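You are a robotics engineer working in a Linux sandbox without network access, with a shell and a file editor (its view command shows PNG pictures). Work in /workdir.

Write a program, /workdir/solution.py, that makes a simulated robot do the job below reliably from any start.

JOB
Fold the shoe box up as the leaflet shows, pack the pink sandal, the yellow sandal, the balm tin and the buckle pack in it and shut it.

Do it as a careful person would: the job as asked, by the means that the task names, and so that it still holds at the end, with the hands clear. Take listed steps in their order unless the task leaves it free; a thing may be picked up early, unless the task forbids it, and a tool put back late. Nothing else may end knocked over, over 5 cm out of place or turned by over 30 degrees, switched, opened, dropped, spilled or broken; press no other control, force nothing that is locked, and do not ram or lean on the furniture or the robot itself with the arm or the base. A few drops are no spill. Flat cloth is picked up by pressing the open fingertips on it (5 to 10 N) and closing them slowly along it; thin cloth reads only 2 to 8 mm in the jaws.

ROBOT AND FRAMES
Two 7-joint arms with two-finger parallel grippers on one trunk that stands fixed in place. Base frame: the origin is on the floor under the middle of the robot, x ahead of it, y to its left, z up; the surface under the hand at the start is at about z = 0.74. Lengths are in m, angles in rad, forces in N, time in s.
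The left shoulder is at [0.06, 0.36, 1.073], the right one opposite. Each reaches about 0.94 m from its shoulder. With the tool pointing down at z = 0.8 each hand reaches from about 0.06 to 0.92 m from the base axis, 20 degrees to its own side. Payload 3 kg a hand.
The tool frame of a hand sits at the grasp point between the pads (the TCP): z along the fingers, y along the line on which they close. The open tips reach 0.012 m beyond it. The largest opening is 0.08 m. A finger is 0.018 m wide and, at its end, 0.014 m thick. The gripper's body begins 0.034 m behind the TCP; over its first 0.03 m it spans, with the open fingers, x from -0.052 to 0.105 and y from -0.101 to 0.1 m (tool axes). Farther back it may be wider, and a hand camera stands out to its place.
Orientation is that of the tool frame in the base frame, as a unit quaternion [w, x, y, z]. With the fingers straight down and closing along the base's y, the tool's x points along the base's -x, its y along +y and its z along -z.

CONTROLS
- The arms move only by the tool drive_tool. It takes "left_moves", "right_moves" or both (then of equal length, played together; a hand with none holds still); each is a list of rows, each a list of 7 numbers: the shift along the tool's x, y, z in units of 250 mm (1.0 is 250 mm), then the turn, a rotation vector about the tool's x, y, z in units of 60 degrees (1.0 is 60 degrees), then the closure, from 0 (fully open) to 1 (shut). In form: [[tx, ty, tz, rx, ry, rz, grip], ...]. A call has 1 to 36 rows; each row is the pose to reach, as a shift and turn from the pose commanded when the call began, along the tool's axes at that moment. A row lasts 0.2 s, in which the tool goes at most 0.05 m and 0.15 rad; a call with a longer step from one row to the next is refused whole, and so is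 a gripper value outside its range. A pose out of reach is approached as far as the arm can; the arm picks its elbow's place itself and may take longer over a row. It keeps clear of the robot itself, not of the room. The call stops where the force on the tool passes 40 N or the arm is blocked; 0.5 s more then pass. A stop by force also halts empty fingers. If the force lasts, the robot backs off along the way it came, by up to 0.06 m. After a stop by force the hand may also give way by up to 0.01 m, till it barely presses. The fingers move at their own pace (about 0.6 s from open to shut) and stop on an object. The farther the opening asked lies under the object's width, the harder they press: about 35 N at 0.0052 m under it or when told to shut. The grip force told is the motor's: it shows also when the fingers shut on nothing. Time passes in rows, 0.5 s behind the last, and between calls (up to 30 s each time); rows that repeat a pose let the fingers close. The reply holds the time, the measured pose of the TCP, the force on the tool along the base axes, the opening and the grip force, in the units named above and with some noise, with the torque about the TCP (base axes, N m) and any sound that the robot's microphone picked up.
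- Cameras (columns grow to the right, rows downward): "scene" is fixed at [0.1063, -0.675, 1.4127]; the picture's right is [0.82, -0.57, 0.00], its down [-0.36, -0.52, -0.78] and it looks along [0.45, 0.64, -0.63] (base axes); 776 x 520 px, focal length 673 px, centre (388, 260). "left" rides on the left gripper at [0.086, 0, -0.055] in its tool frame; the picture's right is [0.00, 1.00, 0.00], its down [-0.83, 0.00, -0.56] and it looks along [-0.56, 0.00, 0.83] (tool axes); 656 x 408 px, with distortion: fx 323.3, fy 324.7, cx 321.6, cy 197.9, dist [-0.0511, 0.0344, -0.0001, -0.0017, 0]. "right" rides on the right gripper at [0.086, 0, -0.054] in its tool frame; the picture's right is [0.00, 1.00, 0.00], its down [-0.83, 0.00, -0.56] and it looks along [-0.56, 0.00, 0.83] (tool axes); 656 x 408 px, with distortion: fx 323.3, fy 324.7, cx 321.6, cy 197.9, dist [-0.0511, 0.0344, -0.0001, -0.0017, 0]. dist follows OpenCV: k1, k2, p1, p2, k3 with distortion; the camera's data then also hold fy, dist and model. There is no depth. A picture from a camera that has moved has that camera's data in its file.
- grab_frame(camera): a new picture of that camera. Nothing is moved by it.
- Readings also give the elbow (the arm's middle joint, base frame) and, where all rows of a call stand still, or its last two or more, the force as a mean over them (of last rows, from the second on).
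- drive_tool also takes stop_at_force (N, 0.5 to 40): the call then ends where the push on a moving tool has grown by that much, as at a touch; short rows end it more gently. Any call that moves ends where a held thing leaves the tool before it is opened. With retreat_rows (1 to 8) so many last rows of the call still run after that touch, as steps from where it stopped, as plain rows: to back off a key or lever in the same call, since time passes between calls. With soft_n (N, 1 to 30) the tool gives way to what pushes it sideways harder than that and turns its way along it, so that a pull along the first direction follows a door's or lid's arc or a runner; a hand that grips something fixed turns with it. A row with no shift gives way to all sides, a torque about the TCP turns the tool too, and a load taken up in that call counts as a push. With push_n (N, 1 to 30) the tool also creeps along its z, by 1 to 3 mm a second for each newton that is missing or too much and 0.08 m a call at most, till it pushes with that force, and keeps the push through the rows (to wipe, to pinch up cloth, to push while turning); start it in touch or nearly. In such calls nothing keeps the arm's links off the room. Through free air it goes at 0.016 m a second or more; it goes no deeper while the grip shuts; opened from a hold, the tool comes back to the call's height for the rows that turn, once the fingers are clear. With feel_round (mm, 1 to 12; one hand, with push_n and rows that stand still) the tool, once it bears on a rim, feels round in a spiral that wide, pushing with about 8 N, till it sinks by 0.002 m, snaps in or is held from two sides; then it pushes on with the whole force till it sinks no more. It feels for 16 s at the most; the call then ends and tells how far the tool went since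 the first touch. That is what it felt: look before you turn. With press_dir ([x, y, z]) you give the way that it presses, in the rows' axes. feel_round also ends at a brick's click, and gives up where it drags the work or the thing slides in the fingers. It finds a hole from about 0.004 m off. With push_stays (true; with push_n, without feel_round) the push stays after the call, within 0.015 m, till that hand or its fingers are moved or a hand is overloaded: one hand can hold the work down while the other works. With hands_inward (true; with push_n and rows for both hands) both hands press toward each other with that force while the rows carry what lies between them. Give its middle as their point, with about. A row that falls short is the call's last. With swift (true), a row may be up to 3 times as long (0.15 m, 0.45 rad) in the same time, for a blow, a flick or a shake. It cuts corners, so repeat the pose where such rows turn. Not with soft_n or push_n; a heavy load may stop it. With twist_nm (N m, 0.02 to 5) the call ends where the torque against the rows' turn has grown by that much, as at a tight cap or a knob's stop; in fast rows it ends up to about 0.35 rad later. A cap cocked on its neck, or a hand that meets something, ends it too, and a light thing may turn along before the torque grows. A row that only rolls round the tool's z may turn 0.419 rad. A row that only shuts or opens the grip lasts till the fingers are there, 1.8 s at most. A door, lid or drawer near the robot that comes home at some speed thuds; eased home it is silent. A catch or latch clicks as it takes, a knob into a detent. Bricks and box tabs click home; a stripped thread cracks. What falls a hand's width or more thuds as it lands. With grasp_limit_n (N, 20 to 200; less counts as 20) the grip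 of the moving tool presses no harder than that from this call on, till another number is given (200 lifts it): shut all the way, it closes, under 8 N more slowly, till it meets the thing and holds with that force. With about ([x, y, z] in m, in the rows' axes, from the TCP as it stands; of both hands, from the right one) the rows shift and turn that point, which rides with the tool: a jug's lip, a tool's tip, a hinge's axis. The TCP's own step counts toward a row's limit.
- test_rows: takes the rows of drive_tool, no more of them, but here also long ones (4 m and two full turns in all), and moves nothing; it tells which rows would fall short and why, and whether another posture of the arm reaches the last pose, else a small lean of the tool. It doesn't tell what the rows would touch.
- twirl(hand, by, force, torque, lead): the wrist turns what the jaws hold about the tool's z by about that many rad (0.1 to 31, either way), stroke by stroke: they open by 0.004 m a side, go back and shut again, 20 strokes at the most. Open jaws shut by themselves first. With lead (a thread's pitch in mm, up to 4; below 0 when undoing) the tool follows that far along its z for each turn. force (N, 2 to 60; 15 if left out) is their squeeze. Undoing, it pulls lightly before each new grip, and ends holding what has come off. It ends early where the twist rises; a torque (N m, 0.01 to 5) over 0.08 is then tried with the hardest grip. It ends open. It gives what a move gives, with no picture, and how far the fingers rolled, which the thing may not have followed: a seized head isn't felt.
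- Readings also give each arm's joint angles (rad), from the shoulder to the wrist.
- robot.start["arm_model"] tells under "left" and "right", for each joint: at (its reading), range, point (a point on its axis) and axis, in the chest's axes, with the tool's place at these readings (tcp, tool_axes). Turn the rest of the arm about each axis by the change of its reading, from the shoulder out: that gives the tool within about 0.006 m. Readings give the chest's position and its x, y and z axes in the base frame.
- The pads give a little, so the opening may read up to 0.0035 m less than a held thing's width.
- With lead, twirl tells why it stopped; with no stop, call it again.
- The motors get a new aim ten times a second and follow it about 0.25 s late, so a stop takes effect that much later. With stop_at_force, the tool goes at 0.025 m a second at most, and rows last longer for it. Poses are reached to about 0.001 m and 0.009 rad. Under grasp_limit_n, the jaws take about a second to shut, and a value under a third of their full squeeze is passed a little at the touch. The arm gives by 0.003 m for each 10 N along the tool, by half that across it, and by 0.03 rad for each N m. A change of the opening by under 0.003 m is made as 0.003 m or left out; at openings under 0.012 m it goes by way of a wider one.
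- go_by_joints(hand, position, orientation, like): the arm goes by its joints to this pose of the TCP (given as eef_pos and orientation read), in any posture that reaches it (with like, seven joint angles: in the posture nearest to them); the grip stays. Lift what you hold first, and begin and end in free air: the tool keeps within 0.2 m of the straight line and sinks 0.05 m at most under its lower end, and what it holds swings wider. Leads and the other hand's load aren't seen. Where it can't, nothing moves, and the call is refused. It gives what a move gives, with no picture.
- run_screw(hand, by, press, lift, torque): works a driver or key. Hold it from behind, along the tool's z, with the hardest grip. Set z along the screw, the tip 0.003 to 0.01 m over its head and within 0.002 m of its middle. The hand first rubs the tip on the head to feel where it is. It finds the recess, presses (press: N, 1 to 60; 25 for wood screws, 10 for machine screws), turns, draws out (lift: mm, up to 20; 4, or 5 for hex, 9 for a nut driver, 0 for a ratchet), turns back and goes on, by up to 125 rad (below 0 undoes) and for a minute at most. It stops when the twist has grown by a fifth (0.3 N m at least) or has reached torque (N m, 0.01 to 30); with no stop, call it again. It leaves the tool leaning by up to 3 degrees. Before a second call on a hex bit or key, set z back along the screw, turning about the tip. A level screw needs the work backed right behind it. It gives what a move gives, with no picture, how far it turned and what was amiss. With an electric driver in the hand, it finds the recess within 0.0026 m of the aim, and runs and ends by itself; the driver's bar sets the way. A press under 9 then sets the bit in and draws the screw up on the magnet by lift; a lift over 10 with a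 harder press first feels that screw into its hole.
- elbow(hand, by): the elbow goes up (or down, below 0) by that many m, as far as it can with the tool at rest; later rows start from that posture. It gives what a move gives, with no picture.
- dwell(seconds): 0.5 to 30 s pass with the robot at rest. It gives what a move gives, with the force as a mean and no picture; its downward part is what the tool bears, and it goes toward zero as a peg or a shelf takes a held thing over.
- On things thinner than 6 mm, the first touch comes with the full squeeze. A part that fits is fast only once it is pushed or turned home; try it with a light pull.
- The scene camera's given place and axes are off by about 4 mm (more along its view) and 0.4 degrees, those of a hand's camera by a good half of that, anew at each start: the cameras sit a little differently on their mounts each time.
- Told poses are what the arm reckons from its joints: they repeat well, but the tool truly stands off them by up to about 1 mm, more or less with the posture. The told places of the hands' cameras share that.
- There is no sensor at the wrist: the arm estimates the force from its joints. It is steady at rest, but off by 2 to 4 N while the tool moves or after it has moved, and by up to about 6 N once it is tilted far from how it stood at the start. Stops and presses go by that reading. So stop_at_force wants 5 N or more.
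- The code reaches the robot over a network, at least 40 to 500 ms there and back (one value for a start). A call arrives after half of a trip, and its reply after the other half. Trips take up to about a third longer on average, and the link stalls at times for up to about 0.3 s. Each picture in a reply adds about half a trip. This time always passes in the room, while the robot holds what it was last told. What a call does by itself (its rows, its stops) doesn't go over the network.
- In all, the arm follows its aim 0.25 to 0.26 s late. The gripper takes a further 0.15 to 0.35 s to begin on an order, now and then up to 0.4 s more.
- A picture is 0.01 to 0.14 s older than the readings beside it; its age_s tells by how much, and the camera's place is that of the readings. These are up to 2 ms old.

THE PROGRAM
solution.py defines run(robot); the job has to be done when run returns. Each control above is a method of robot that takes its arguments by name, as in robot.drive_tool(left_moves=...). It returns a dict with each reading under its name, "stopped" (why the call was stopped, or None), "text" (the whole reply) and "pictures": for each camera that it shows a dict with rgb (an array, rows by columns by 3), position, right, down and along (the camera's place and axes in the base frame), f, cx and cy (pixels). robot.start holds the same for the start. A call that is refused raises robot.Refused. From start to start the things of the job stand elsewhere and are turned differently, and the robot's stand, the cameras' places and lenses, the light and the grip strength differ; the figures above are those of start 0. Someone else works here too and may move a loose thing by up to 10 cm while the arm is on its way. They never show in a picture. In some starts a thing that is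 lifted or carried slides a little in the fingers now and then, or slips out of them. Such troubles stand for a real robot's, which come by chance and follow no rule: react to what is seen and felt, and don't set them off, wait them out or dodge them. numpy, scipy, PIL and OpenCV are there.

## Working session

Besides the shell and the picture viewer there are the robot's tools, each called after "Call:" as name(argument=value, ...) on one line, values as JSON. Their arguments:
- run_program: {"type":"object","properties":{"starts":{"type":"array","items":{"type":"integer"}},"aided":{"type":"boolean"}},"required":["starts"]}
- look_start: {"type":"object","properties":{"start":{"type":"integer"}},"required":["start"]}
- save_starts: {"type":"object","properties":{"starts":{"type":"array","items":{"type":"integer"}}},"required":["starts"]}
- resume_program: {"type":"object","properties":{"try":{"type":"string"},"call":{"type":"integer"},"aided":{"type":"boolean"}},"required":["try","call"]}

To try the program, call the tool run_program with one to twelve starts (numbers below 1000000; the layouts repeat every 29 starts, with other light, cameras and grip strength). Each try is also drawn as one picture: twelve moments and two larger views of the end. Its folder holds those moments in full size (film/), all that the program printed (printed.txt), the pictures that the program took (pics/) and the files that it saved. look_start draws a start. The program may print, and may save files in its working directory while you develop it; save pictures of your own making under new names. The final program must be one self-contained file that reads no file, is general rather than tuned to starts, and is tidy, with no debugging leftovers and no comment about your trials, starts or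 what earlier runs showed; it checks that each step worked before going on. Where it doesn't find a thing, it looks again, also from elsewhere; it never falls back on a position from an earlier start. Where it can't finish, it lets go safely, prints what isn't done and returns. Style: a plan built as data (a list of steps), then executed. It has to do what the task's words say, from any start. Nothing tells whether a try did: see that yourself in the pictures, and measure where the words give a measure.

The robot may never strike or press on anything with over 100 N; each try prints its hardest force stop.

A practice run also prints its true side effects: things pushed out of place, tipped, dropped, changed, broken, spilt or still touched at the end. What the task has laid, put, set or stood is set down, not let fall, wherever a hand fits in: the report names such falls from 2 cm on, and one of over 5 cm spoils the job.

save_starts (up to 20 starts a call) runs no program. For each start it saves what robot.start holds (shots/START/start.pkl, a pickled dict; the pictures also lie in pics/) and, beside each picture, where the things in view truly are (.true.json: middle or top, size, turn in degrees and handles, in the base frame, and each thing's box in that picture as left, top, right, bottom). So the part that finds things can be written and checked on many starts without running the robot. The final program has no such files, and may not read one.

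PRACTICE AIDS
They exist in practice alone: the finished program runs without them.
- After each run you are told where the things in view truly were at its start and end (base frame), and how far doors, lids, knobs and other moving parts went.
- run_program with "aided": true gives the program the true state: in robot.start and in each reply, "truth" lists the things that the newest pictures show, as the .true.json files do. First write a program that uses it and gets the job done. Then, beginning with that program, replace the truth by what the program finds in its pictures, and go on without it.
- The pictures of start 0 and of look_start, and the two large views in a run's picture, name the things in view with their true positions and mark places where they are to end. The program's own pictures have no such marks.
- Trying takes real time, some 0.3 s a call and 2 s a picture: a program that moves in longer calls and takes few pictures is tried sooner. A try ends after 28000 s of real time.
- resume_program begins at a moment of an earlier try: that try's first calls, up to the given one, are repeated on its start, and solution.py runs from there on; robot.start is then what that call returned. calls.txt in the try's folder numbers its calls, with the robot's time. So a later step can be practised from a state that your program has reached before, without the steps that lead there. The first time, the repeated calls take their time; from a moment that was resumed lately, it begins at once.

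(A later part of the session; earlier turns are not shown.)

Call:
run_program(starts=[135,137,143,144,145,146,147,148,149,150,151,152], aided=false)

```text
start 135: the program ran to its end; ended at 1317 s after 616 calls; force stops 0; side effects: none; picture: runs/118_start135/film.png
truly, at the start (base frame, m): shoe box middle [0.601, 0.018, 0.741], turned -156.0 degrees; pink sandal middle [0.548, 0.383, 0.76], turned -4.0 degrees; shoe box inside top [0.602, 0.016, 0.743], turned -156.0 degrees; yellow sandal middle [0.642, -0.408, 0.76], turned 122.0 degrees; balm tin middle [0.532, 0.25, 0.75], turned -144.0 degrees; buckle pack middle [0.516, -0.287, 0.751], turned -79.0 degrees; shoe box inner wall middle [0.536, 0.166, 0.741], turned to -0.0 degrees (shut 90.0, open 0.0); shoe box right lid wing middle [0.575, -0.223, 0.741], turned to 0.0 degrees (shut 90.0, open 0.0); shoe box wall top middle [0.547, 0.141, 0.741], turned to -0.0 degrees (shut 90.0, open 0.0); shoe box front wall middle [0.558, 0.115, 0.741], turned to -0.0 degrees (shut 90.0, open 0.0); shoe box lid flap middle [0.723, -0.26, 0.741], turned to 0.0 degrees (shut 90.0, open 0.0); shoe box lid middle [0.684, -0.172, 0.741], turned to 0.0 degrees (shut 90.0, open 0.0); shoe box right back ear middle [0.524, -0.132, 0.741], turned to 0.0 degrees (shut 90.0, open 0.0); shoe box right front ear middle [0.438, 0.063, 0.741], turned to -0.0 degrees (shut 90.0, open 0.0); shoe box left front ear middle [0.677, 0.169, 0.741], turned to -0.0 degrees (shut 90.0, open 0.0); shoe box back wall middle [0.644, -0.079, 0.741], turned to -0.0 degrees (shut 90.0, open 0.0)
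truly, at the end (base frame, m): shoe box middle [0.675, 0.084, 0.741], turned -180.0 degrees; shoe box wall top middle [0.674, 0.162, 0.791], turned to 88.9 degrees (shut 90.0, open 0.0); shoe box front wall middle [0.674, 0.166, 0.766], turned to 89.4 degrees (shut 90.0, open 0.0); shoe box lid flap middle [0.674, 0.154, 0.769], turned to 86.6 degrees (shut 90.0, open 0.0); shoe box inner wall middle [0.674, 0.158, 0.767], turned to 90.2 degrees (shut 90.0, open 0.0); shoe box lid middle [0.675, 0.077, 0.79], turned to 93.0 degrees (shut 90.0, open 0.0); shoe box left lid wing middle [0.774, 0.08, 0.771], turned to 97.3 degrees (shut 90.0, open 0.0); shoe box right lid wing middle [0.575, 0.079, 0.771], turned to 97.9 degrees (shut 90.0, open 0.0); shoe box left side middle [0.781, 0.084, 0.766], turned to 89.9 degrees (shut 90.0, open 0.0); shoe box right side middle [0.569, 0.083, 0.766], turned to 91.3 degrees (shut 90.0, open 0.0); shoe box back wall middle [0.675, 0.001, 0.766], turned to 87.5 degrees (shut 90.0, open 0.0); box leaflet middle [0.976, -0.125, 0.873], turned -106.0 degrees
truly, parts that move: shoe box inner wall turns from 90 (shut) to 0 (open) degrees: -0 at the start, -0 to 111.2 on the way, 90.2 at the end; shoe box right lid wing turns from 90 (shut) to 0 (open) degrees: 0 at the start, 0 to 164.8 on the way, 97.9 at the end; shoe box wall top turns from 90 (shut) to 0 (open) degrees: -0 at the start, -0.1 to 97.8 on the way, 88.9 at the end; shoe box front wall turns from 90 (shut) to 0 (open) degrees: -0 at the start, -0 to 90.5 on the way, 89.4 at the end; shoe box lid flap turns from 90 (shut) to 0 (open) degrees: 0 at the start, 0 to 108.8 on the way, 86.6 at the end; shoe box lid turns from 90 (shut) to 0 (open) degrees: 0 at the start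, -0.3 to 93 on the way, 93 at the end; shoe box right back ear turns from 90 (shut) to 0 (open) degrees: 0 at the start, -70.4 to 153.4 on the way, 89.5 at the end; shoe box right front ear turns from 90 (shut) to 0 (open) degrees: -0 at the start, -70.1 to 144.8 on the way, 89.6 at the end
The box is folded, packed and shut.

start 137: the program ran to its end; ended at 1517 s after 668 calls; force stops 2, the hardest at 40 N; side effects: none; picture: runs/118_start137/film.png
truly, at the start (base frame, m): shoe box middle [0.343, 0.026, 0.741], turned -176.0 degrees; pink sandal middle [0.406, 0.333, 0.76], turned 70.0 degrees; shoe box inside top [0.343, 0.024, 0.743], turned -176.0 degrees; yellow sandal middle [0.489, -0.4, 0.76], turned 79.0 degrees; balm tin middle [0.612, 0.285, 0.75], turned -44.0 degrees; buckle pack middle [0.389, -0.369, 0.751], turned 1.0 degrees; shoe box left front ear middle [0.467, 0.142, 0.741], turned to -0.0 degrees (shut 90.0, open 0.0); box leaflet middle [0.683, -0.011, 0.873], turned -101.0 degrees; shoe box left side middle [0.474, 0.035, 0.741], turned to 0.0 degrees (shut 90.0, open 0.0); shoe box left lid wing middle [0.478, -0.176, 0.741], turned to 0.0 degrees (shut 90.0, open 0.0); shoe box wall top middle [0.334, 0.16, 0.741], turned to -0.0 degrees (shut 90.0, open 0.0); shoe box front wall middle [0.336, 0.132, 0.741], turned to -0.0 degrees (shut 90.0, open 0.0); shoe box inner wall middle [0.332, 0.187, 0.741], turned to -0.0 degrees (shut 90.0, open 0.0); shoe box lid flap middle [0.364, -0.277, 0.741], turned to 0.0 degrees (shut 90.0, open 0.0); shoe box left back ear middle [0.481, -0.07, 0.741], turned to 0.0 degrees (shut 90.0, open 0.0); shoe box lid middle [0.357, -0.181, 0.741], turned to 0.0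 degrees (shut 90.0, open 0.0)
truly, at the end (base frame, m): shoe box middle [0.373, 0.105, 0.741], turned 177.0 degrees; shoe box wall top middle [0.378, 0.184, 0.791], turned to 88.6 degrees (shut 90.0, open 0.0); shoe box lid flap middle [0.377, 0.175, 0.776], turned to 88.7 degrees (shut 90.0, open 0.0); shoe box front wall middle [0.378, 0.187, 0.766], turned to 89.4 degrees (shut 90.0, open 0.0); shoe box lid middle [0.373, 0.098, 0.793], turned to 90.5 degrees (shut 90.0, open 0.0); shoe box left lid wing middle [0.47, 0.096, 0.775], turned to 104.7 degrees (shut 90.0, open 0.0); shoe box right lid wing middle [0.275, 0.107, 0.775], turned to 99.9 degrees (shut 90.0, open 0.0); shoe box left side middle [0.479, 0.099, 0.766], turned to 91.5 degrees (shut 90.0, open 0.0); shoe box right side middle [0.268, 0.111, 0.766], turned to 91.5 degrees (shut 90.0, open 0.0); shoe box back wall middle [0.369, 0.022, 0.766], turned to 87.3 degrees (shut 90.0, open 0.0); box leaflet middle [0.683, -0.011, 0.873], turned -101.0 degrees
truly, parts that move: shoe box left front ear turns from 90 (shut) to 0 (open) degrees: -0 at the start, -67 to 146.8 on the way, 89.6 at the end; shoe box left side turns from 90 (shut) to 0 (open) degrees: 0 at the start, 0 to 159 on the way, 91.5 at the end; shoe box left lid wing turns from 90 (shut) to 0 (open) degrees: 0 at the start, 0 to 167.5 on the way, 104.7 at the end; shoe box wall top turns from 90 (shut) to 0 (open) degrees: -0 at the start, -0.1 to 97.1 on the way, 88.6 at the end; shoe box front wall turns from 90 (shut) to 0 (open) degrees: -0 at the start, -0 to 90.5 on the way, 89.4 at the end; shoe box inner wall turns from 90 (shut) to 0 (open) degrees: -0 at the start, -0 to 109.9 on the way, 90.6 at the end; shoe box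 lid flap turns from 90 (shut) to 0 (open) degrees: 0 at the start, 0 to 110.1 on the way, 88.7 at the end; shoe box left back ear turns from 90 (shut) to 0 (open) degrees: 0 at the start, -67.3 to 153.9 on the way, 89.5 at the end
The box is folded, packed and shut.

start 143: the program ran to its end; ended at 226 s after 104 calls; force stops 0; side effects: none; picture: runs/118_start143/film.png
truly, at the start (base frame, m): shoe box middle [0.646, 0.015, 0.741], turned 143.0 degrees; pink sandal middle [0.52, 0.363, 0.76], turned 106.0 degrees; shoe box inside top [0.645, 0.013, 0.743], turned 143.0 degrees; yellow sandal middle [0.549, -0.39, 0.76], turned -172.0 degrees; balm tin middle [0.659, 0.323, 0.75], turned -150.0 degrees; buckle pack middle [0.847, -0.216, 0.751], turned 47.0 degrees; shoe box left back ear middle [0.687, -0.149, 0.741], turned to 0.0 degrees (shut 90.0, open 0.0); shoe box left lid wing middle [0.616, -0.226, 0.741], turned to 0.0 degrees (shut 90.0, open 0.0); shoe box left side middle [0.751, -0.064, 0.741], turned to 0.0 degrees (shut 90.0, open 0.0); shoe box back wall middle [0.582, -0.07, 0.741], turned to -0.0 degrees (shut 90.0, open 0.0); shoe box right side middle [0.542, 0.094, 0.741], turned to 0.0 degrees (shut 90.0, open 0.0); shoe box lid middle [0.521, -0.151, 0.741], turned to -0.0 degrees (shut 90.0, open 0.0); shoe box right front ear middle [0.606, 0.179, 0.741], turned to -0.0 degrees (shut 90.0, open 0.0); shoe box right back ear middle [0.478, 0.009, 0.741], turned to 0.0 degrees (shut 90.0, open 0.0); shoe box lid flap middle [0.463, -0.228, 0.741], turned to 0.0 degrees (shut 90.0, open 0.0); shoe box front wall middle [0.71, 0.099, 0.741], turned to -0.0 degrees (shut 90.0, open 0.0)
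truly, at the end (base frame, m): shoe box middle [0.646, 0.015, 0.742], turned 143.0 degrees; pink sandal middle [0.52, 0.363, 0.76], turned 106.0 degrees; shoe box inside top [0.645, 0.013, 0.743], turned 143.0 degrees; yellow sandal middle [0.76, 0.37, 0.76], turned 136.0 degrees; balm tin middle [0.652, 0.42, 0.75], turned -150.0 degrees; buckle pack middle [0.511, -0.05, 0.754], turned 0.0 degrees; shoe box inner wall middle [0.744, 0.144, 0.741], turned to 0.0 degrees (shut 90.0, open 0.0); shoe box lid flap middle [0.463, -0.228, 0.742], turned to 0.0 degrees (shut 90.0, open 0.0); shoe box wall top middle [0.727, 0.122, 0.741], turned to 0.0 degrees (shut 90.0, open 0.0); shoe box front wall middle [0.711, 0.099, 0.741], turned to 0.0 degrees (shut 90.0, open 0.0); shoe box lid middle [0.522, -0.151, 0.741], turned to 0.0 degrees (shut 90.0, open 0.0); shoe box right front ear middle [0.607, 0.179, 0.742], turned to 0.0 degrees (shut 90.0, open 0.0); shoe box left lid wing middle [0.616, -0.226, 0.742], turned to 0.0 degrees (shut 90.0, open 0.0); shoe box right lid wing middle [0.423, -0.08, 0.742], turned to 0.0 degrees (shut 90.0, open 0.0); shoe box left front ear middle [0.816, 0.021, 0.742], turned to 0.0 degrees (shut 90.0, open 0.0); shoe box back wall middle [0.582, -0.07, 0.742], turned to -0.0 degrees (shut 90.0, open 0.0)
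truly, parts that move: shoe box left back ear turns from 90 (shut) to 0 (open) degrees: 0 at the start, 0 to 0 on the way, 0 at the end; shoe box left lid wing turns from 90 (shut) to 0 (open) degrees: 0 at the start, 0 to 0 on the way, 0 at the end; shoe box left side turns from 90 (shut) to 0 (open) degrees: 0 at the start, 0 to 0 on the way, 0 at the end; shoe box back wall turns from 90 (shut) to 0 (open) degrees: -0 at the start, -0 to -0 on the way, -0 at the end; shoe box right side turns from 90 (shut) to 0 (open) degrees: 0 at the start, 0 to 0 on the way, 0 at the end; shoe box lid turns from 90 (shut) to 0 (open) degrees: -0 at the start, -0 to -0 on the way, 0 at the end; shoe box right front ear turns from 90 (shut) to 0 (open) degrees: -0 at the start, -0 to -0 on the way, 0 at the end; shoe box right back ear turns from 90 (shut) to 0 (open) degrees: 0 at the start, 0 to 0 on the way, 0 at the end
gather the things out of the way: the buckle pack is no longer under the hand
gather the things out of the way: the buckle pack is no longer under the hand
gather the things out of the way: the buckle pack is no longer under the hand
gather the things out of the way: the buckle pack is no longer under the hand
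gather the things out of the way: the buckle pack is no longer under the hand
gather the things out of the way: the buckle pack is no longer under the hand
Not done: gather the things out of the way; square the blank up; prise up the near side; prise up the far side; stand the far side up; stand the near side up; fold the far front ear in; fold the near front ear in; fold the near back ear in; fold the far back ear in; stand the front wall up; roll the inner wall in till its tabs click; make room for the right arm; prise up the near wing; fold the near wing; prise up the far wing; fold the far wing; prise up the flap; fold the flap; raise the back wall and the lid; press the front wall down; pack the pink sandal; pack the yellow sandal; make room between the sandals; pack the balm tin; pack the buckle pack; shut the lid

start 144: the program ran to its end; ended at 1275 s after 611 calls; force stops 1, the hardest at 40 N; side effects: none; picture: runs/118_start144/film.png
truly, at the start (base frame, m): shoe box middle [0.478, 0.096, 0.741], turned 154.0 degrees; pink sandal middle [0.556, 0.397, 0.76], turned 15.0 degrees; shoe box inside top [0.477, 0.095, 0.743], turned 154.0 degrees; yellow sandal middle [0.399, -0.361, 0.76], turned -99.0 degrees; balm tin middle [0.416, 0.346, 0.75], turned -73.0 degrees; buckle pack middle [0.704, -0.319, 0.751], turned 120.0 degrees; shoe box inner wall middle [0.547, 0.242, 0.741], turned to -0.0 degrees (shut 90.0, open 0.0); shoe box wall top middle [0.536, 0.217, 0.741], turned to -0.0 degrees (shut 90.0, open 0.0); shoe box front wall middle [0.524, 0.192, 0.741], turned to -0.0 degrees (shut 90.0, open 0.0); shoe box right front ear middle [0.406, 0.25, 0.741], turned to -0.0 degrees (shut 90.0, open 0.0); shoe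 box left lid wing middle [0.496, -0.146, 0.741], turned to 0.0 degrees (shut 90.0, open 0.0); shoe box left back ear middle [0.55, -0.055, 0.741], turned to 0.0 degrees (shut 90.0, open 0.0); shoe box left front ear middle [0.642, 0.137, 0.741], turned to -0.0 degrees (shut 90.0, open 0.0); shoe box right side middle [0.359, 0.153, 0.741], turned to 0.0 degrees (shut 90.0, open 0.0); box leaflet middle [0.856, -0.011, 0.873], turned -92.0 degrees; shoe box left side middle [0.596, 0.04, 0.741], turned to 0.0 degrees (shut 90.0, open 0.0)
truly, at the end (base frame, m): shoe box middle [0.498, 0.085, 0.741], turned 179.0 degrees; shoe box wall top middle [0.499, 0.164, 0.791], turned to 89.5 degrees (shut 90.0, open 0.0); shoe box front wall middle [0.499, 0.167, 0.766], turned to 89.4 degrees (shut 90.0, open 0.0); shoe box inner wall middle [0.499, 0.16, 0.767], turned to 89.7 degrees (shut 90.0, open 0.0); shoe box lid flap middle [0.499, 0.156, 0.764], turned to 84.9 degrees (shut 90.0, open 0.0); shoe box lid middle [0.498, 0.078, 0.787], turned to 94.8 degrees (shut 90.0, open 0.0); shoe box left lid wing middle [0.597, 0.08, 0.768], turned to 97.9 degrees (shut 90.0, open 0.0); shoe box left side middle [0.604, 0.084, 0.766], turned to 91.4 degrees (shut 90.0, open 0.0); shoe box right lid wing middle [0.399, 0.082, 0.768], turned to 98.8 degrees (shut 90.0, open 0.0); shoe box right side middle [0.392, 0.087, 0.766], turned to 91.5 degrees (shut 90.0, open 0.0); shoe box back wall middle [0.497, 0.003, 0.766], turned to 87.6 degrees (shut 90.0, open 0.0); lock pin middle [0.535, -0.565, 0.774], turned -90.0 degrees; guide pin middle [0.577, -0.565, 0.782], turned -90.0 degrees; box leaflet middle [0.856, -0.011, 0.873], turned -92.0 degrees; guide pin middle [0.617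, -0.565, 0.782], turned -90.0 degrees
truly, parts that move: shoe box inner wall turns from 90 (shut) to 0 (open) degrees: -0 at the start, -0 to 110 on the way, 89.7 at the end; shoe box wall top turns from 90 (shut) to 0 (open) degrees: -0 at the start, -0.1 to 97.1 on the way, 89.5 at the end; shoe box front wall turns from 90 (shut) to 0 (open) degrees: -0 at the start, -0 to 90.5 on the way, 89.4 at the end; shoe box right front ear turns from 90 (shut) to 0 (open) degrees: -0 at the start, -68.1 to 143.9 on the way, 89.6 at the end; shoe box left lid wing turns from 90 (shut) to 0 (open) degrees: 0 at the start, 0 to 164 on the way, 97.9 at the end; shoe box left back ear turns from 90 (shut) to 0 (open) degrees: 0 at the start, -55.9 to 151.7 on the way, 89.5 at the end; shoe box left front ear turns from 90 (shut) to 0 (open) degrees: -0 at the start, -55.6 to 143.6 on the way, 89.6 at the end; shoe box right side turns from 90 (shut) to 0 (open) degrees: 0 at the start, 0 to 159.1 on the way, 91.5 at the end
The box is folded, packed and shut.

start 145: the program ran to its end; ended at 1493 s after 691 calls; force stops 1, the hardest at 40 N; side effects: none; picture: runs/118_start145/film.png
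truly, at the start (base frame, m): shoe box middle [0.447, 0.064, 0.741], turned 169.0 degrees; pink sandal middle [0.397, 0.386, 0.76], turned -42.0 degrees; shoe box inside top [0.446, 0.062, 0.743], turned 169.0 degrees; yellow sandal middle [0.722, -0.261, 0.76], turned -149.0 degrees; balm tin middle [0.563, 0.371, 0.75], turned 171.0 degrees; buckle pack middle [0.401, -0.319, 0.751], turned -111.0 degrees; shoe box left lid wing middle [0.523, -0.166, 0.741], turned to 0.0 degrees (shut 90.0, open 0.0); shoe box left back ear middle [0.554, -0.065, 0.741], turned to 0.0 degrees (shut 90.0, open 0.0); box leaflet middle [0.723, 0.062, 0.873], turned -89.0 degrees; shoe box lid middle [0.406, -0.139, 0.741], turned to 0.0 degrees (shut 90.0, open 0.0); shoe box inner wall middle [0.479, 0.222, 0.741], turned to -0.0 degrees (shut 90.0, open 0.0); shoe box left side middle [0.575, 0.038, 0.741], turned to 0.0 degrees (shut 90.0, open 0.0); shoe box wall top middle [0.473, 0.196, 0.741], turned to -0.0 degrees (shut 90.0, open 0.0); shoe box front wall middle [0.468, 0.168, 0.741], turned to -0.0 degrees (shut 90.0, open 0.0); shoe box back wall middle [0.426, -0.04, 0.741], turned to -0.0 degrees (shut 90.0, open 0.0); shoe box lid flap middle [0.386, -0.234, 0.741], turned to 0.0 degrees (shut 90.0, open 0.0)
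truly, at the end (base frame, m): shoe box wall top middle [0.416, 0.147, 0.791], turned to 89.3 degrees (shut 90.0, open 0.0); shoe box front wall middle [0.416, 0.151, 0.766], turned to 89.4 degrees (shut 90.0, open 0.0); shoe box inner wall middle [0.416, 0.143, 0.767], turned to 89.9 degrees (shut 90.0, open 0.0); shoe box lid flap middle [0.416, 0.139, 0.766], turned to 85.7 degrees (shut 90.0, open 0.0); shoe box lid middle [0.418, 0.062, 0.788], turned to 94.0 degrees (shut 90.0, open 0.0); shoe box left lid wing middle [0.517, 0.066, 0.77], turned to 98.7 degrees (shut 90.0, open 0.0); shoe box right lid wing middle [0.319, 0.063, 0.77], turned to 99.4 degrees (shut 90.0, open 0.0); shoe box left side middle [0.523, 0.071, 0.766], turned to 91.4 degrees (shut 90.0, open 0.0); shoe box right side middle [0.312, 0.067, 0.766], turned to 91.5 degrees (shut 90.0, open 0.0); shoe box back wall middle [0.419, -0.014, 0.766], turned to 87.6 degrees (shut 90.0, open 0.0); lock pin middle [0.439, -0.515, 0.774], turned -90.0 degrees; lock pin middle [0.485, -0.515, 0.774], turned -90.0 degrees; box leaflet middle [0.723, 0.062, 0.873], turned -89.0 degrees; guide pin middle [0.527, -0.515, 0.782], turned -90.0 degrees; guide pin middle [0.567, -0.515, 0.782], turned -90.0 degrees
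truly, parts that move: shoe box left lid wing turns from 90 (shut) to 0 (open) degrees: 0 at the start, 0 to 165.3 on the way, 98.7 at the end; shoe box left back ear turns from 90 (shut) to 0 (open) degrees: 0 at the start, -61.3 to 151.4 on the way, 89.5 at the end; shoe box lid turns from 90 (shut) to 0 (open) degrees: 0 at the start, -0.2 to 94 on the way, 94 at the end; shoe box inner wall turns from 90 (shut) to 0 (open) degrees: -0 at the start, -0 to 110.7 on the way, 89.9 at the end; shoe box left side turns from 90 (shut) to 0 (open) degrees: 0 at the start, 0 to 157.1 on the way, 91.4 at the end; shoe box wall top turns from 90 (shut) to 0 (open) degrees: -0 at the start, -0.1 to 89.3 on the way, 89.3 at the end; shoe box front wall turns from 90 (shut) to 0 (open) degrees: -0 at the start, -0 to 90.5 on the way, 89.4 at the end; shoe box back wall turns from 90 (shut) to 0 (open) degrees: -0 at the start, -9.3 to 90.5 on the way, 87.6 at the end
prise up the far side: the far side stays flat
The box is folded, packed and shut.

start 146: the program ran to its end; ended at 1298 s after 632 calls; force stops 0; side effects: none; picture: runs/118_start146/film.png
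truly, at the start (base frame, m): shoe box middle [0.512, -0.037, 0.741], turned -174.0 degrees; pink sandal middle [0.478, 0.28, 0.76], turned -18.0 degrees; shoe box inside top [0.512, -0.039, 0.743], turned -174.0 degrees; yellow sandal middle [0.479, -0.457, 0.76], turned 86.0 degrees; balm tin middle [0.698, 0.232, 0.75], turned 132.0 degrees; buckle pack middle [0.725, -0.34, 0.751], turned 82.0 degrees; shoe box inner wall middle [0.496, 0.124, 0.741], turned to -0.0 degrees (shut 90.0, open 0.0); shoe box wall top middle [0.499, 0.097, 0.741], turned to -0.0 degrees (shut 90.0, open 0.0); shoe box left front ear middle [0.632, 0.083, 0.741], turned to -0.0 degrees (shut 90.0, open 0.0); shoe box front wall middle [0.501, 0.069, 0.741], turned to -0.0 degrees (shut 90.0, open 0.0); shoe box lid flap middle [0.542, -0.339, 0.741], turned to 0.0 degrees (shut 90.0, open 0.0); shoe box lid middle [0.532, -0.243, 0.741], turned to 0.0 degrees (shut 90.0, open 0.0); shoe box left lid wing middle [0.653, -0.234, 0.741], turned to 0.0 degrees (shut 90.0, open 0.0); shoe box right lid wing middle [0.412, -0.258, 0.741], turned to 0.0 degrees (shut 90.0, open 0.0); shoe box left side middle [0.642, -0.024, 0.741], turned to 0.0 degrees (shut 90.0, open 0.0); shoe box right front ear middle [0.371, 0.057, 0.741], turned to -0.0 degrees (shut 90.0, open 0.0)
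truly, at the end (base frame, m): shoe box middle [0.493, 0.082, 0.741], turned -178.0 degrees; shoe box wall top middle [0.491, 0.161, 0.791], turned to 89.5 degrees (shut 90.0, open 0.0); shoe box front wall middle [0.491, 0.164, 0.766], turned to 89.4 degrees (shut 90.0, open 0.0); shoe box inner wall middle [0.491, 0.157, 0.767], turned to 89.7 degrees (shut 90.0, open 0.0); shoe box lid middle [0.494, 0.075, 0.787], turned to 94.8 degrees (shut 90.0, open 0.0); shoe box left lid wing middle [0.592, 0.081, 0.768], turned to 98.9 degrees (shut 90.0, open 0.0); shoe box left side middle [0.599, 0.086, 0.766], turned to 91.3 degrees (shut 90.0, open 0.0); shoe box right lid wing middle [0.395, 0.074, 0.768], turned to 99.2 degrees (shut 90.0, open 0.0); shoe box right side middle [0.387, 0.079, 0.766], turned to 91.5 degrees (shut 90.0, open 0.0); shoe box back wall middle [0.496, 0.0, 0.766], turned to 87.6 degrees (shut 90.0, open 0.0); box leaflet middle [0.859, -0.059, 0.873], turned -94.0 degrees
truly, parts that move: shoe box inner wall turns from 90 (shut) to 0 (open) degrees: -0 at the start, -0 to 109.9 on the way, 89.7 at the end; shoe box wall top turns from 90 (shut) to 0 (open) degrees: -0 at the start, -0.1 to 97.9 on the way, 89.5 at the end; shoe box left front ear turns from 90 (shut) to 0 (open) degrees: -0 at the start, -53.8 to 140.5 on the way, 89.6 at the end; shoe box front wall turns from 90 (shut) to 0 (open) degrees: -0 at the start, -0 to 90.5 on the way, 89.4 at the end; shoe box lid flap turns from 90 (shut) to 0 (open) degrees: 0 at the start, 0 to 107.1 on the way, 84.9 at the end; shoe box lid turns from 90 (shut) to 0 (open) degrees: 0 at the start, -0.4 to 94.8 on the way, 94.8 at the end; shoe box left lid wing turns from 90 (shut)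 to 0 (open) degrees: 0 at the start, 0 to 166.3 on the way, 98.9 at the end; shoe box right lid wing turns from 90 (shut) to 0 (open) degrees: 0 at the start, 0 to 166.9 on the way, 99.2 at the end
gather the things out of the way: the pink sandal has met something on its way down
gather the things out of the way: the yellow sandal is not in the jaws
The box is folded, packed and shut.

start 147: the program ran to its end; ended at 1330 s after 645 calls; force stops 1, the hardest at 40 N; side effects: none; picture: runs/118_start147/film.png
truly, at the start (base frame, m): shoe box middle [0.572, -0.012, 0.741], turned 173.0 degrees; pink sandal middle [0.549, 0.382, 0.76], turned -152.0 degrees; shoe box inside top [0.571, -0.014, 0.743], turned 173.0 degrees; yellow sandal middle [0.466, -0.42, 0.76], turned -12.0 degrees; balm tin middle [0.464, 0.259, 0.75], turned -119.0 degrees; buckle pack middle [0.705, -0.372, 0.751], turned 122.0 degrees; shoe box inner wall middle [0.592, 0.148, 0.741], turned to -0.0 degrees (shut 90.0, open 0.0); shoe box wall top middle [0.588, 0.121, 0.741], turned to -0.0 degrees (shut 90.0, open 0.0); shoe box front wall middle [0.585, 0.093, 0.741], turned to -0.0 degrees (shut 90.0, open 0.0); shoe box right front ear middle [0.455, 0.111, 0.741], turned to -0.0 degrees (shut 90.0, open 0.0); shoe box lid middle [0.546, -0.218, 0.741], turned to 0.0 degrees (shut 90.0, open 0.0); shoe box back wall middle [0.558, -0.118, 0.741], turned to -0.0 degrees (shut 90.0, open 0.0); shoe box right lid wing middle [0.425, -0.206, 0.741], turned to 0.0 degrees (shut 90.0, open 0.0); shoe box lid flap middle [0.533, -0.314, 0.741], turned to 0.0 degrees (shut 90.0, open 0.0); shoe box left front ear middle [0.715, 0.078, 0.741], turned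 to -0.0 degrees (shut 90.0, open 0.0); shoe box left lid wing middle [0.665, -0.236, 0.741], turned to 0.0 degrees (shut 90.0, open 0.0)
truly, at the end (base frame, m): shoe box wall top middle [0.534, 0.156, 0.791], turned to 89.7 degrees (shut 90.0, open 0.0); shoe box front wall middle [0.534, 0.159, 0.766], turned to 89.4 degrees (shut 90.0, open 0.0); shoe box inner wall middle [0.534, 0.152, 0.766], turned to 89.5 degrees (shut 90.0, open 0.0); shoe box lid flap middle [0.535, 0.148, 0.765], turned to 85.5 degrees (shut 90.0, open 0.0); shoe box lid middle [0.535, 0.07, 0.788], turned to 94.2 degrees (shut 90.0, open 0.0); shoe box left lid wing middle [0.634, 0.073, 0.769], turned to 98.6 degrees (shut 90.0, open 0.0); shoe box right lid wing middle [0.436, 0.072, 0.769], turned to 98.7 degrees (shut 90.0, open 0.0); shoe box left side middle [0.641, 0.078, 0.766], turned to 91.4 degrees (shut 90.0, open 0.0); shoe box right side middle [0.429, 0.077, 0.766], turned to 91.5 degrees (shut 90.0, open 0.0); shoe box back wall middle [0.535, -0.005, 0.766], turned to 87.6 degrees (shut 90.0, open 0.0); box leaflet middle [0.904, -0.103, 0.873], turned -88.0 degrees
truly, parts that move: shoe box inner wall turns from 90 (shut) to 0 (open) degrees: -0 at the start, -0 to 109.3 on the way, 89.5 at the end; shoe box wall top turns from 90 (shut) to 0 (open) degrees: -0 at the start, -0.1 to 98.4 on the way, 89.7 at the end; shoe box front wall turns from 90 (shut) to 0 (open) degrees: -0 at the start, -0 to 90.5 on the way, 89.4 at the end; shoe box right front ear turns from 90 (shut) to 0 (open) degrees: -0 at the start, -68.5 to 145.7 on the way, 89.6 at the end; shoe box lid turns from 90 (shut) to 0 (open) degrees: 0 at the start, -0.3 to 94.2 on the way, 94.2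 at the end; shoe box back wall turns from 90 (shut) to 0 (open) degrees: -0 at the start, -5.8 to 90.5 on the way, 87.6 at the end; shoe box right lid wing turns from 90 (shut) to 0 (open) degrees: 0 at the start, 0 to 165.6 on the way, 98.7 at the end; shoe box lid flap turns from 90 (shut) to 0 (open) degrees: 0 at the start, 0 to 112.8 on the way, 85.5 at the end
prise up the flap: the flap stays flat
The box is folded, packed and shut.

start 148: the program ran to its end; ended at 1250 s after 616 calls; force stops 2, the hardest at 40 N; side effects: none; picture: runs/118_start148/film.png
truly, at the start (base frame, m): shoe box middle [0.541, 0.088, 0.741], turned -176.0 degrees; pink sandal middle [0.404, 0.426, 0.76], turned -39.0 degrees; shoe box inside top [0.541, 0.086, 0.743], turned -176.0 degrees; yellow sandal middle [0.344, -0.231, 0.76], turned -156.0 degrees; balm tin middle [0.553, 0.425, 0.75], turned -90.0 degrees; buckle pack middle [0.566, -0.348, 0.751], turned 30.0 degrees; shoe box lid flap middle [0.56, -0.216, 0.741], turned to 0.0 degrees (shut 90.0, open 0.0); shoe box lid middle [0.554, -0.119, 0.741], turned to 0.0 degrees (shut 90.0, open 0.0); shoe box right lid wing middle [0.434, -0.13, 0.741], turned to 0.0 degrees (shut 90.0, open 0.0); shoe box left lid wing middle [0.675, -0.115, 0.741], turned to 0.0 degrees (shut 90.0, open 0.0); shoe box back wall middle [0.548, -0.019, 0.741], turned to -0.0 degrees (shut 90.0, open 0.0); shoe box right back ear middle [0.417, -0.026, 0.741], turned to 0.0 degrees (shut 90.0, open 0.0); shoe box left back ear middle [0.678, -0.01, 0.741], turned to 0.0 degrees (shut 90.0, open 0.0); shoe box inner wall middle [0.531, 0.249, 0.741], turned to -0.0 degrees (shut 90.0, open 0.0); shoe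 box wall top middle [0.533, 0.221, 0.741], turned to -0.0 degrees (shut 90.0, open 0.0); shoe box front wall middle [0.534, 0.194, 0.741], turned to -0.0 degrees (shut 90.0, open 0.0)
truly, at the end (base frame, m): shoe box wall top middle [0.508, 0.169, 0.791], turned to 89.7 degrees (shut 90.0, open 0.0); shoe box front wall middle [0.508, 0.172, 0.766], turned to 89.4 degrees (shut 90.0, open 0.0); shoe box inner wall middle [0.508, 0.165, 0.766], turned to 89.5 degrees (shut 90.0, open 0.0); shoe box lid flap middle [0.508, 0.16, 0.765], turned to 85.5 degrees (shut 90.0, open 0.0); shoe box lid middle [0.508, 0.083, 0.788], turned to 94.3 degrees (shut 90.0, open 0.0); shoe box left lid wing middle [0.607, 0.086, 0.769], turned to 98.0 degrees (shut 90.0, open 0.0); shoe box right lid wing middle [0.409, 0.086, 0.769], turned to 98.3 degrees (shut 90.0, open 0.0); shoe box left side middle [0.615, 0.09, 0.766], turned to 89.9 degrees (shut 90.0, open 0.0); shoe box right side middle [0.402, 0.09, 0.766], turned to 91.4 degrees (shut 90.0, open 0.0); shoe box back wall middle [0.508, 0.008, 0.766], turned to 87.6 degrees (shut 90.0, open 0.0); box leaflet middle [0.837, 0.116, 0.873], turned -88.0 degrees; lock pin middle [0.489, -0.565, 0.774], turned -90.0 degrees; lock pin middle [0.535, -0.565, 0.774], turned -90.0 degrees; guide pin middle [0.577, -0.565, 0.782], turned -90.0 degrees; pouring bush middle [0.443, -0.565, 0.779], turned -90.0 degrees; guide pin middle [0.617, -0.565, 0.782], turned -90.0 degrees
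truly, parts that move: shoe box lid flap turns from 90 (shut) to 0 (open) degrees: 0 at the start, 0 to 111.7 on the way, 85.5 at the end; shoe box lid turns from 90 (shut) to 0 (open) degrees: 0 at the start, -0.3 to 94.3 on the way, 94.3 at the end; shoe box right lid wing turns from 90 (shut) to 0 (open) degrees: 0 at the start, 0 to 165.2 on the way, 98.3 at the end; shoe box left lid wing turns from 90 (shut) to 0 (open) degrees: 0 at the start, 0 to 165 on the way, 98 at the end; shoe box back wall turns from 90 (shut) to 0 (open) degrees: -0 at the start, -6.5 to 90.5 on the way, 87.6 at the end; shoe box right back ear turns from 90 (shut) to 0 (open) degrees: 0 at the start, -68.6 to 153 on the way, 89.5 at the end; shoe box left back ear turns from 90 (shut) to 0 (open) degrees: 0 at the start, -39.4 to 152 on the way, 89.4 at the end; shoe box inner wall turns from 90 (shut) to 0 (open) degrees: -0 at the start, -0 to 108.7 on the way, 89.5 at the end
pack the balm tin: the balm tin is not in the jaws
The box is folded, packed and shut.

start 149: the program ran to its end; ended at 1350 s after 618 calls; force stops 0; side effects: none; picture: runs/118_start149/film.png
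truly, at the start (base frame, m): shoe box middle [0.663, -0.011, 0.741], turned 171.0 degrees; pink sandal middle [0.614, 0.337, 0.76], turned -68.0 degrees; shoe box inside top [0.663, -0.012, 0.743], turned 171.0 degrees; yellow sandal middle [0.514, -0.421, 0.76], turned 68.0 degrees; balm tin middle [0.699, 0.229, 0.75], turned -95.0 degrees; buckle pack middle [0.694, -0.426, 0.751], turned 81.0 degrees; shoe box lid flap middle [0.613, -0.31, 0.741], turned to 0.0 degrees (shut 90.0, open 0.0); shoe box lid middle [0.629, -0.215, 0.741], turned to 0.0 degrees (shut 90.0, open 0.0); shoe box right lid wing middle [0.509, -0.198, 0.741], turned to 0.0 degrees (shut 90.0, open 0.0); shoe box right front ear middle [0.551, 0.117, 0.741], turned to -0.0 degrees (shut 90.0, open 0.0); shoe box inner wall middle [0.689, 0.149, 0.741], turned to -0.0 degrees (shut 90.0, open 0.0); shoe box left lid wing middle [0.748, -0.238, 0.741], turned to 0.0 degrees (shut 90.0, open 0.0); shoe box wall top middle [0.685, 0.122, 0.741], turned to -0.0 degrees (shut 90.0, open 0.0); shoe box back wall middle [0.646, -0.115, 0.741], turned to -0.0 degrees (shut 90.0, open 0.0); shoe box front wall middle [0.68, 0.094, 0.741], turned to -0.0 degrees (shut 90.0, open 0.0); shoe box right back ear middle [0.516, -0.094, 0.741], turned to 0.0 degrees (shut 90.0, open 0.0)
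truly, at the end (base frame, m): shoe box wall top middle [0.641, 0.156, 0.791], turned to 89.2 degrees (shut 90.0, open 0.0); shoe box front wall middle [0.641, 0.159, 0.766], turned to 89.4 degrees (shut 90.0, open 0.0); shoe box inner wall middle [0.641, 0.152, 0.767], turned to 89.9 degrees (shut 90.0, open 0.0); shoe box lid flap middle [0.641, 0.148, 0.766], turned to 85.7 degrees (shut 90.0, open 0.0); shoe box lid middle [0.639, 0.07, 0.788], turned to 94.0 degrees (shut 90.0, open 0.0); shoe box left lid wing middle [0.739, 0.072, 0.77], turned to 98.7 degrees (shut 90.0, open 0.0); shoe box left side middle [0.746, 0.076, 0.766], turned to 89.9 degrees (shut 90.0, open 0.0); shoe box right lid wing middle [0.539, 0.075, 0.769], turned to 96.0 degrees (shut 90.0, open 0.0); shoe box right side middle [0.534, 0.079, 0.766], turned to 91.5 degrees (shut 90.0, open 0.0); shoe box back wall middle [0.638, -0.005, 0.766], turned to 87.6 degrees (shut 90.0, open 0.0); box leaflet middle [1.001, -0.013, 0.873], turned -91.0 degrees
truly, parts that move: shoe box lid flap turns from 90 (shut) to 0 (open) degrees: 0 at the start, 0 to 111.1 on the way, 85.7 at the end; shoe box lid turns from 90 (shut) to 0 (open) degrees: 0 at the start, -0.3 to 94 on the way, 94 at the end; shoe box right lid wing turns from 90 (shut) to 0 (open) degrees: 0 at the start, 0 to 161.1 on the way, 96 at the end; shoe box right front ear turns from 90 (shut) to 0 (open) degrees: -0 at the start, -65.6 to 146.6 on the way, 89.6 at the end; shoe box inner wall turns from 90 (shut) to 0 (open) degrees: -0 at the start, -0 to 110.1 on the way, 89.9 at the end; shoe box left lid wing turns from 90 (shut) to 0 (open) degrees: 0 at the start, 0 to 165.3 on the way, 98.7 at the end; shoe box wall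 top turns from 90 (shut) to 0 (open) degrees: -0 at the start, -0.1 to 98 on the way, 89.2 at the end; shoe box back wall turns from 90 (shut) to 0 (open) degrees: -0 at the start, -6.3 to 90.5 on the way, 87.6 at the end
The box is folded, packed and shut.

start 150: the program ran to its end; ended at 1435 s after 604 calls; force stops 5, the hardest at 40 N; side effects: none; picture: runs/118_start150/film.png
truly, at the start (base frame, m): shoe box middle [0.437, 0.092, 0.741], turned 151.0 degrees; pink sandal middle [0.351, 0.378, 0.76], turned 91.0 degrees; shoe box inside top [0.436, 0.09, 0.743], turned 151.0 degrees; yellow sandal middle [0.302, -0.383, 0.76], turned 53.0 degrees; balm tin middle [0.429, 0.372, 0.75], turned 76.0 degrees; buckle pack middle [0.476, -0.248, 0.751], turned -82.0 degrees; box leaflet middle [0.771, -0.071, 0.873], turned -98.0 degrees; shoe box left back ear middle [0.501, -0.064, 0.741], turned to 0.0 degrees (shut 90.0, open 0.0); shoe box left side middle [0.552, 0.029, 0.741], turned to 0.0 degrees (shut 90.0, open 0.0); shoe box left lid wing middle [0.442, -0.151, 0.741], turned to 0.0 degrees (shut 90.0, open 0.0); shoe box inner wall middle [0.514, 0.234, 0.741], turned to -0.0 degrees (shut 90.0, open 0.0); shoe box left front ear middle [0.603, 0.123, 0.741], turned to -0.0 degrees (shut 90.0, open 0.0); shoe box wall top middle [0.501, 0.21, 0.741], turned to -0.0 degrees (shut 90.0, open 0.0); shoe box front wall middle [0.488, 0.185, 0.741], turned to -0.0 degrees (shut 90.0, open 0.0); shoe box right front ear middle [0.373, 0.249, 0.741], turned to -0.0 degrees (shut 90.0, open 0.0); shoe box back wall middle [0.386, -0.001, 0.741], turned to -0.0 degrees (shut 90.0, open 0.0)
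truly, at the end (base frame, m): shoe box wall top middle [0.482, 0.159, 0.791], turned to 89.6 degrees (shut 90.0, open 0.0); shoe box front wall middle [0.482, 0.162, 0.766], turned to 89.4 degrees (shut 90.0, open 0.0); shoe box inner wall middle [0.482, 0.155, 0.767], turned to 89.6 degrees (shut 90.0, open 0.0); shoe box lid flap middle [0.481, 0.151, 0.764], turned to 84.8 degrees (shut 90.0, open 0.0); shoe box lid middle [0.472, 0.074, 0.787], turned to 94.8 degrees (shut 90.0, open 0.0); shoe box left lid wing middle [0.571, 0.064, 0.768], turned to 98.3 degrees (shut 90.0, open 0.0); shoe box left side middle [0.578, 0.068, 0.766], turned to 91.4 degrees (shut 90.0, open 0.0); shoe box right lid wing middle [0.373, 0.088, 0.768], turned to 97.6 degrees (shut 90.0, open 0.0); shoe box right side middle [0.368, 0.093, 0.766], turned to 91.5 degrees (shut 90.0, open 0.0); shoe box back wall middle [0.463, -0.001, 0.766], turned to 87.6 degrees (shut 90.0, open 0.0); box leaflet middle [0.771, -0.071, 0.873], turned -98.0 degrees; lock pin middle [0.439, -0.565, 0.774], turned -90.0 degrees; lock pin middle [0.485, -0.565, 0.774], turned -90.0 degrees; pouring bush middle [0.393, -0.565, 0.779], turned -90.0 degrees; guide pin middle [0.527, -0.565, 0.782], turned -90.0 degrees; air vent middle [0.353, -0.565, 0.776], turned -90.0 degrees
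truly, parts that move: shoe box left back ear turns from 90 (shut) to 0 (open) degrees: 0 at the start, -56.1 to 151 on the way, 89.5 at the end; shoe box left side turns from 90 (shut) to 0 (open) degrees: 0 at the start, 0 to 155.7 on the way, 91.4 at the end; shoe box left lid wing turns from 90 (shut) to 0 (open) degrees: 0 at the start, 0 to 165.3 on the way, 98.3 at the end; shoe box inner wall turns from 90 (shut) to 0 (open) degrees: -0 at the start, -0 to 110.1 on the way, 89.6 at the end; shoe box left front ear turns from 90 (shut) to 0 (open) degrees: -0 at the start, -55.7 to 145.4 on the way, 89.6 at the end; shoe box wall top turns from 90 (shut) to 0 (open) degrees: -0 at the start, -0.1 to 97.4 on the way, 89.6 at the end; shoe box front wall turns from 90 (shut) to 0 (open) degrees: -0 at the start, -0 to 90.5 on the way, 89.4 at the end; shoe box right front ear turns from 90 (shut) to 0 (open) degrees: -0 at the start, -71.3 to 144.7 on the way, 89.6 at the end
The box is folded, packed and shut.

start 151: the program ran to its end; ended at 1382 s after 635 calls; force stops 0; side effects: none; picture: runs/118_start151/film.png
truly, at the start (base frame, m): shoe box middle [0.52, 0.083, 0.741], turned 179.0 degrees; pink sandal middle [0.551, 0.42, 0.76], turned 135.0 degrees; shoe box inside top [0.52, 0.081, 0.743], turned 179.0 degrees; yellow sandal middle [0.431, -0.362, 0.76], turned -143.0 degrees; balm tin middle [0.693, 0.428, 0.75], turned -2.0 degrees; buckle pack middle [0.591, -0.322, 0.751], turned -34.0 degrees; shoe box inner wall middle [0.523, 0.245, 0.741], turned to -0.0 degrees (shut 90.0, open 0.0); shoe box wall top middle [0.522, 0.217, 0.741], turned to -0.0 degrees (shut 90.0, open 0.0); shoe box front wall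 middle [0.522, 0.189, 0.741], turned to -0.0 degrees (shut 90.0, open 0.0); shoe box right front ear middle [0.391, 0.193, 0.741], turned to -0.0 degrees (shut 90.0, open 0.0); shoe box left lid wing middle [0.637, -0.129, 0.741], turned to 0.0 degrees (shut 90.0, open 0.0); shoe box lid flap middle [0.514, -0.221, 0.741], turned to 0.0 degrees (shut 90.0, open 0.0); shoe box lid middle [0.516, -0.124, 0.741], turned to 0.0 degrees (shut 90.0, open 0.0); shoe box left front ear middle [0.653, 0.188, 0.741], turned to -0.0 degrees (shut 90.0, open 0.0); shoe box left back ear middle [0.649, -0.025, 0.741], turned to 0.0 degrees (shut 90.0, open 0.0); shoe box back wall middle [0.518, -0.023, 0.741], turned to -0.0 degrees (shut 90.0, open 0.0)
truly, at the end (base frame, m): shoe box wall top middle [0.514, 0.153, 0.791], turned to 88.7 degrees (shut 90.0, open 0.0); shoe box front wall middle [0.513, 0.156, 0.766], turned to 89.4 degrees (shut 90.0, open 0.0); shoe box inner wall middle [0.514, 0.149, 0.767], turned to 90.5 degrees (shut 90.0, open 0.0); shoe box lid flap middle [0.514, 0.145, 0.765], turned to 85.3 degrees (shut 90.0, open 0.0); shoe box lid middle [0.523, 0.068, 0.788], turned to 94.4 degrees (shut 90.0, open 0.0); shoe box left lid wing middle [0.621, 0.082, 0.769], turned to 99.0 degrees (shut 90.0, open 0.0); shoe box right lid wing middle [0.424, 0.059, 0.769], turned to 96.7 degrees (shut 90.0, open 0.0); shoe box left side middle [0.628, 0.087, 0.766], turned to 91.4 degrees (shut 90.0, open 0.0); shoe box right side middle [0.417, 0.063, 0.766], turned to 91.4 degrees (shut 90.0, open 0.0); shoe box back wall middle [0.532, -0.007, 0.766], turned to 87.6 degrees (shut 90.0, open 0.0); box leaflet middle [0.827, 0.122, 0.873], turned -84.0 degrees
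truly, parts that move: shoe box inner wall turns from 90 (shut) to 0 (open) degrees: -0 at the start, -0 to 113.4 on the way, 90.5 at the end; shoe box wall top turns from 90 (shut) to 0 (open) degrees: -0 at the start, -0 to 88.7 on the way, 88.7 at the end; shoe box front wall turns from 90 (shut) to 0 (open) degrees: -0 at the start, -0 to 90.5 on the way, 89.4 at the end; shoe box right front ear turns from 90 (shut) to 0 (open) degrees: -0 at the start, -68.3 to 146 on the way, 89.6 at the end; shoe box left lid wing turns from 90 (shut) to 0 (open) degrees: 0 at the start, 0 to 165.9 on the way, 99 at the end; shoe box lid flap turns from 90 (shut) to 0 (open) degrees: 0 at the start, 0 to 112 on the way, 85.3 at the end; shoe box lid turns from 90 (shut) to 0 (open) degrees: 0 at the start, -0.2 to 94.4 on the way, 94.4 at the end; shoe box left front ear turns from 90 (shut) to 0 (open) degrees: -0 at the start, -56.6 to 145.3 on the way, 89.6 at the end
The box is folded, packed and shut.

start 152: the program ran to its end; ended at 1275 s after 630 calls; force stops 1, the hardest at 40 N; side effects: bx sandal yellow was dropped, not set down; yellow sandal was let fall 6 cm into its place; picture: runs/118_start152/film.png
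truly, at the start (base frame, m): shoe box middle [0.63, 0.145, 0.741], turned -170.0 degrees; pink sandal middle [0.557, 0.462, 0.76], turned -135.0 degrees; shoe box inside top [0.63, 0.143, 0.743], turned -170.0 degrees; yellow sandal middle [0.753, -0.349, 0.76], turned -165.0 degrees; balm tin middle [0.729, 0.418, 0.75], turned -124.0 degrees; buckle pack middle [0.609, -0.254, 0.751], turned 69.0 degrees; shoe box right front ear middle [0.482, 0.227, 0.741], turned to -0.0 degrees (shut 90.0, open 0.0); shoe box inner wall middle [0.601, 0.304, 0.741], turned to -0.0 degrees (shut 90.0, open 0.0); shoe box wall top middle [0.606, 0.277, 0.741], turned to -0.0 degrees (shut 90.0, open 0.0); shoe box front wall middle [0.611, 0.249, 0.741], turned to -0.0 degrees (shut 90.0, open 0.0); shoe box right lid wing middle [0.548, -0.084, 0.741], turned to 0.0 degrees (shut 90.0, open 0.0); shoe box right side middle [0.501, 0.121, 0.741], turned to 0.0 degrees (shut 90.0, open 0.0); shoe box lid middle [0.667, -0.059, 0.741], turned to 0.0 degrees (shut 90.0, open 0.0); shoe box lid flap middle [0.684, -0.154, 0.741], turned to 0.0 degrees (shut 90.0, open 0.0); shoe box right back ear middle [0.52, 0.017, 0.741], turned to 0.0 degrees (shut 90.0, open 0.0); shoe box back wall middle [0.649, 0.04, 0.741], turned to -0.0 degrees (shut 90.0, open 0.0)
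truly, at the end (base frame, m): shoe box middle [0.642, 0.081, 0.741], turned -179.0 degrees; pink sandal middle [0.691, 0.078, 0.763], turned 93.0 degrees; shoe box inside top [0.642, 0.08, 0.743], turned -179.0 degrees; yellow sandal middle [0.73, 0.535, 0.762], turned 156.0 degrees; balm tin middle [0.729, 0.418, 0.75], turned -124.0 degrees; buckle pack middle [0.799, 0.333, 0.751], turned -45.0 degrees; shoe box lid flap middle [0.646, -0.126, 0.916], turned to 47.6 degrees (shut 90.0, open 0.0); shoe box lid middle [0.646, -0.083, 0.836], turned to 9.4 degrees (shut 90.0, open 0.0); shoe box wall top middle [0.641, 0.16, 0.791], turned to 89.6 degrees (shut 90.0, open 0.0); shoe box left lid wing middle [0.744, -0.068, 0.85], turned to 100.4 degrees (shut 90.0, open 0.0); shoe box right lid wing middle [0.545, -0.072, 0.85], turned to 96.4 degrees (shut 90.0, open 0.0); shoe box front wall middle [0.64, 0.163, 0.766], turned to 89.4 degrees (shut 90.0, open 0.0); shoe box inner wall middle [0.641, 0.156, 0.767], turned to 89.6 degrees (shut 90.0, open 0.0); shoe box back wall middle [0.644, -0.018, 0.758], turned to 43.1 degrees (shut 90.0, open 0.0); shoe box left side middle [0.749, 0.084, 0.766], turned to 89.9 degrees (shut 90.0, open 0.0); shoe box right side middle [0.536, 0.079, 0.766], turned to 91.4 degrees (shut 90.0, open 0.0)
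truly, parts that move: shoe box right front ear turns from 90 (shut) to 0 (open) degrees: -0 at the start, -62.5 to 143.3 on the way, 89.6 at the end; shoe box inner wall turns from 90 (shut) to 0 (open) degrees: -0 at the start, -0 to 109.3 on the way, 89.6 at the end; shoe box wall top turns from 90 (shut) to 0 (open) degrees: -0 at the start, -0.1 to 97.9 on the way, 89.6 at the end; shoe box front wall turns from 90 (shut) to 0 (open) degrees: -0 at the start, -0 to 90.5 on the way, 89.4 at the end; shoe box right lid wing turns from 90 (shut) to 0 (open) degrees: 0 at the start, 0 to 161.5 on the way, 96.4 at the end; shoe box right side turns from 90 (shut) to 0 (open) degrees: 0 at the start, 0 to 157.5 on the way, 91.4 at the end; shoe box lid turns from 90 (shut) to 0 (open) degrees: 0 at the start, -0.2 to 23.4 on the way, 9.4 at the end; shoe box lid flap turns from 90 (shut) to 0 (open) degrees: 0 at the start, 0 to 87.8 on the way, 47.6 at the end
pack the yellow sandal: the yellow sandal is not in the jaws
pack the yellow sandal: the yellow sandal has slipped out of the jaws
pack the yellow sandal: the yellow sandal is not found
pack the yellow sandal: the yellow sandal is not found
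pack the yellow sandal: the yellow sandal is not found
pack the yellow sandal: the yellow sandal is not found
Not done: pack the yellow sandal; make room between the sandals; pack the balm tin; pack the buckle pack; shut the lid
```

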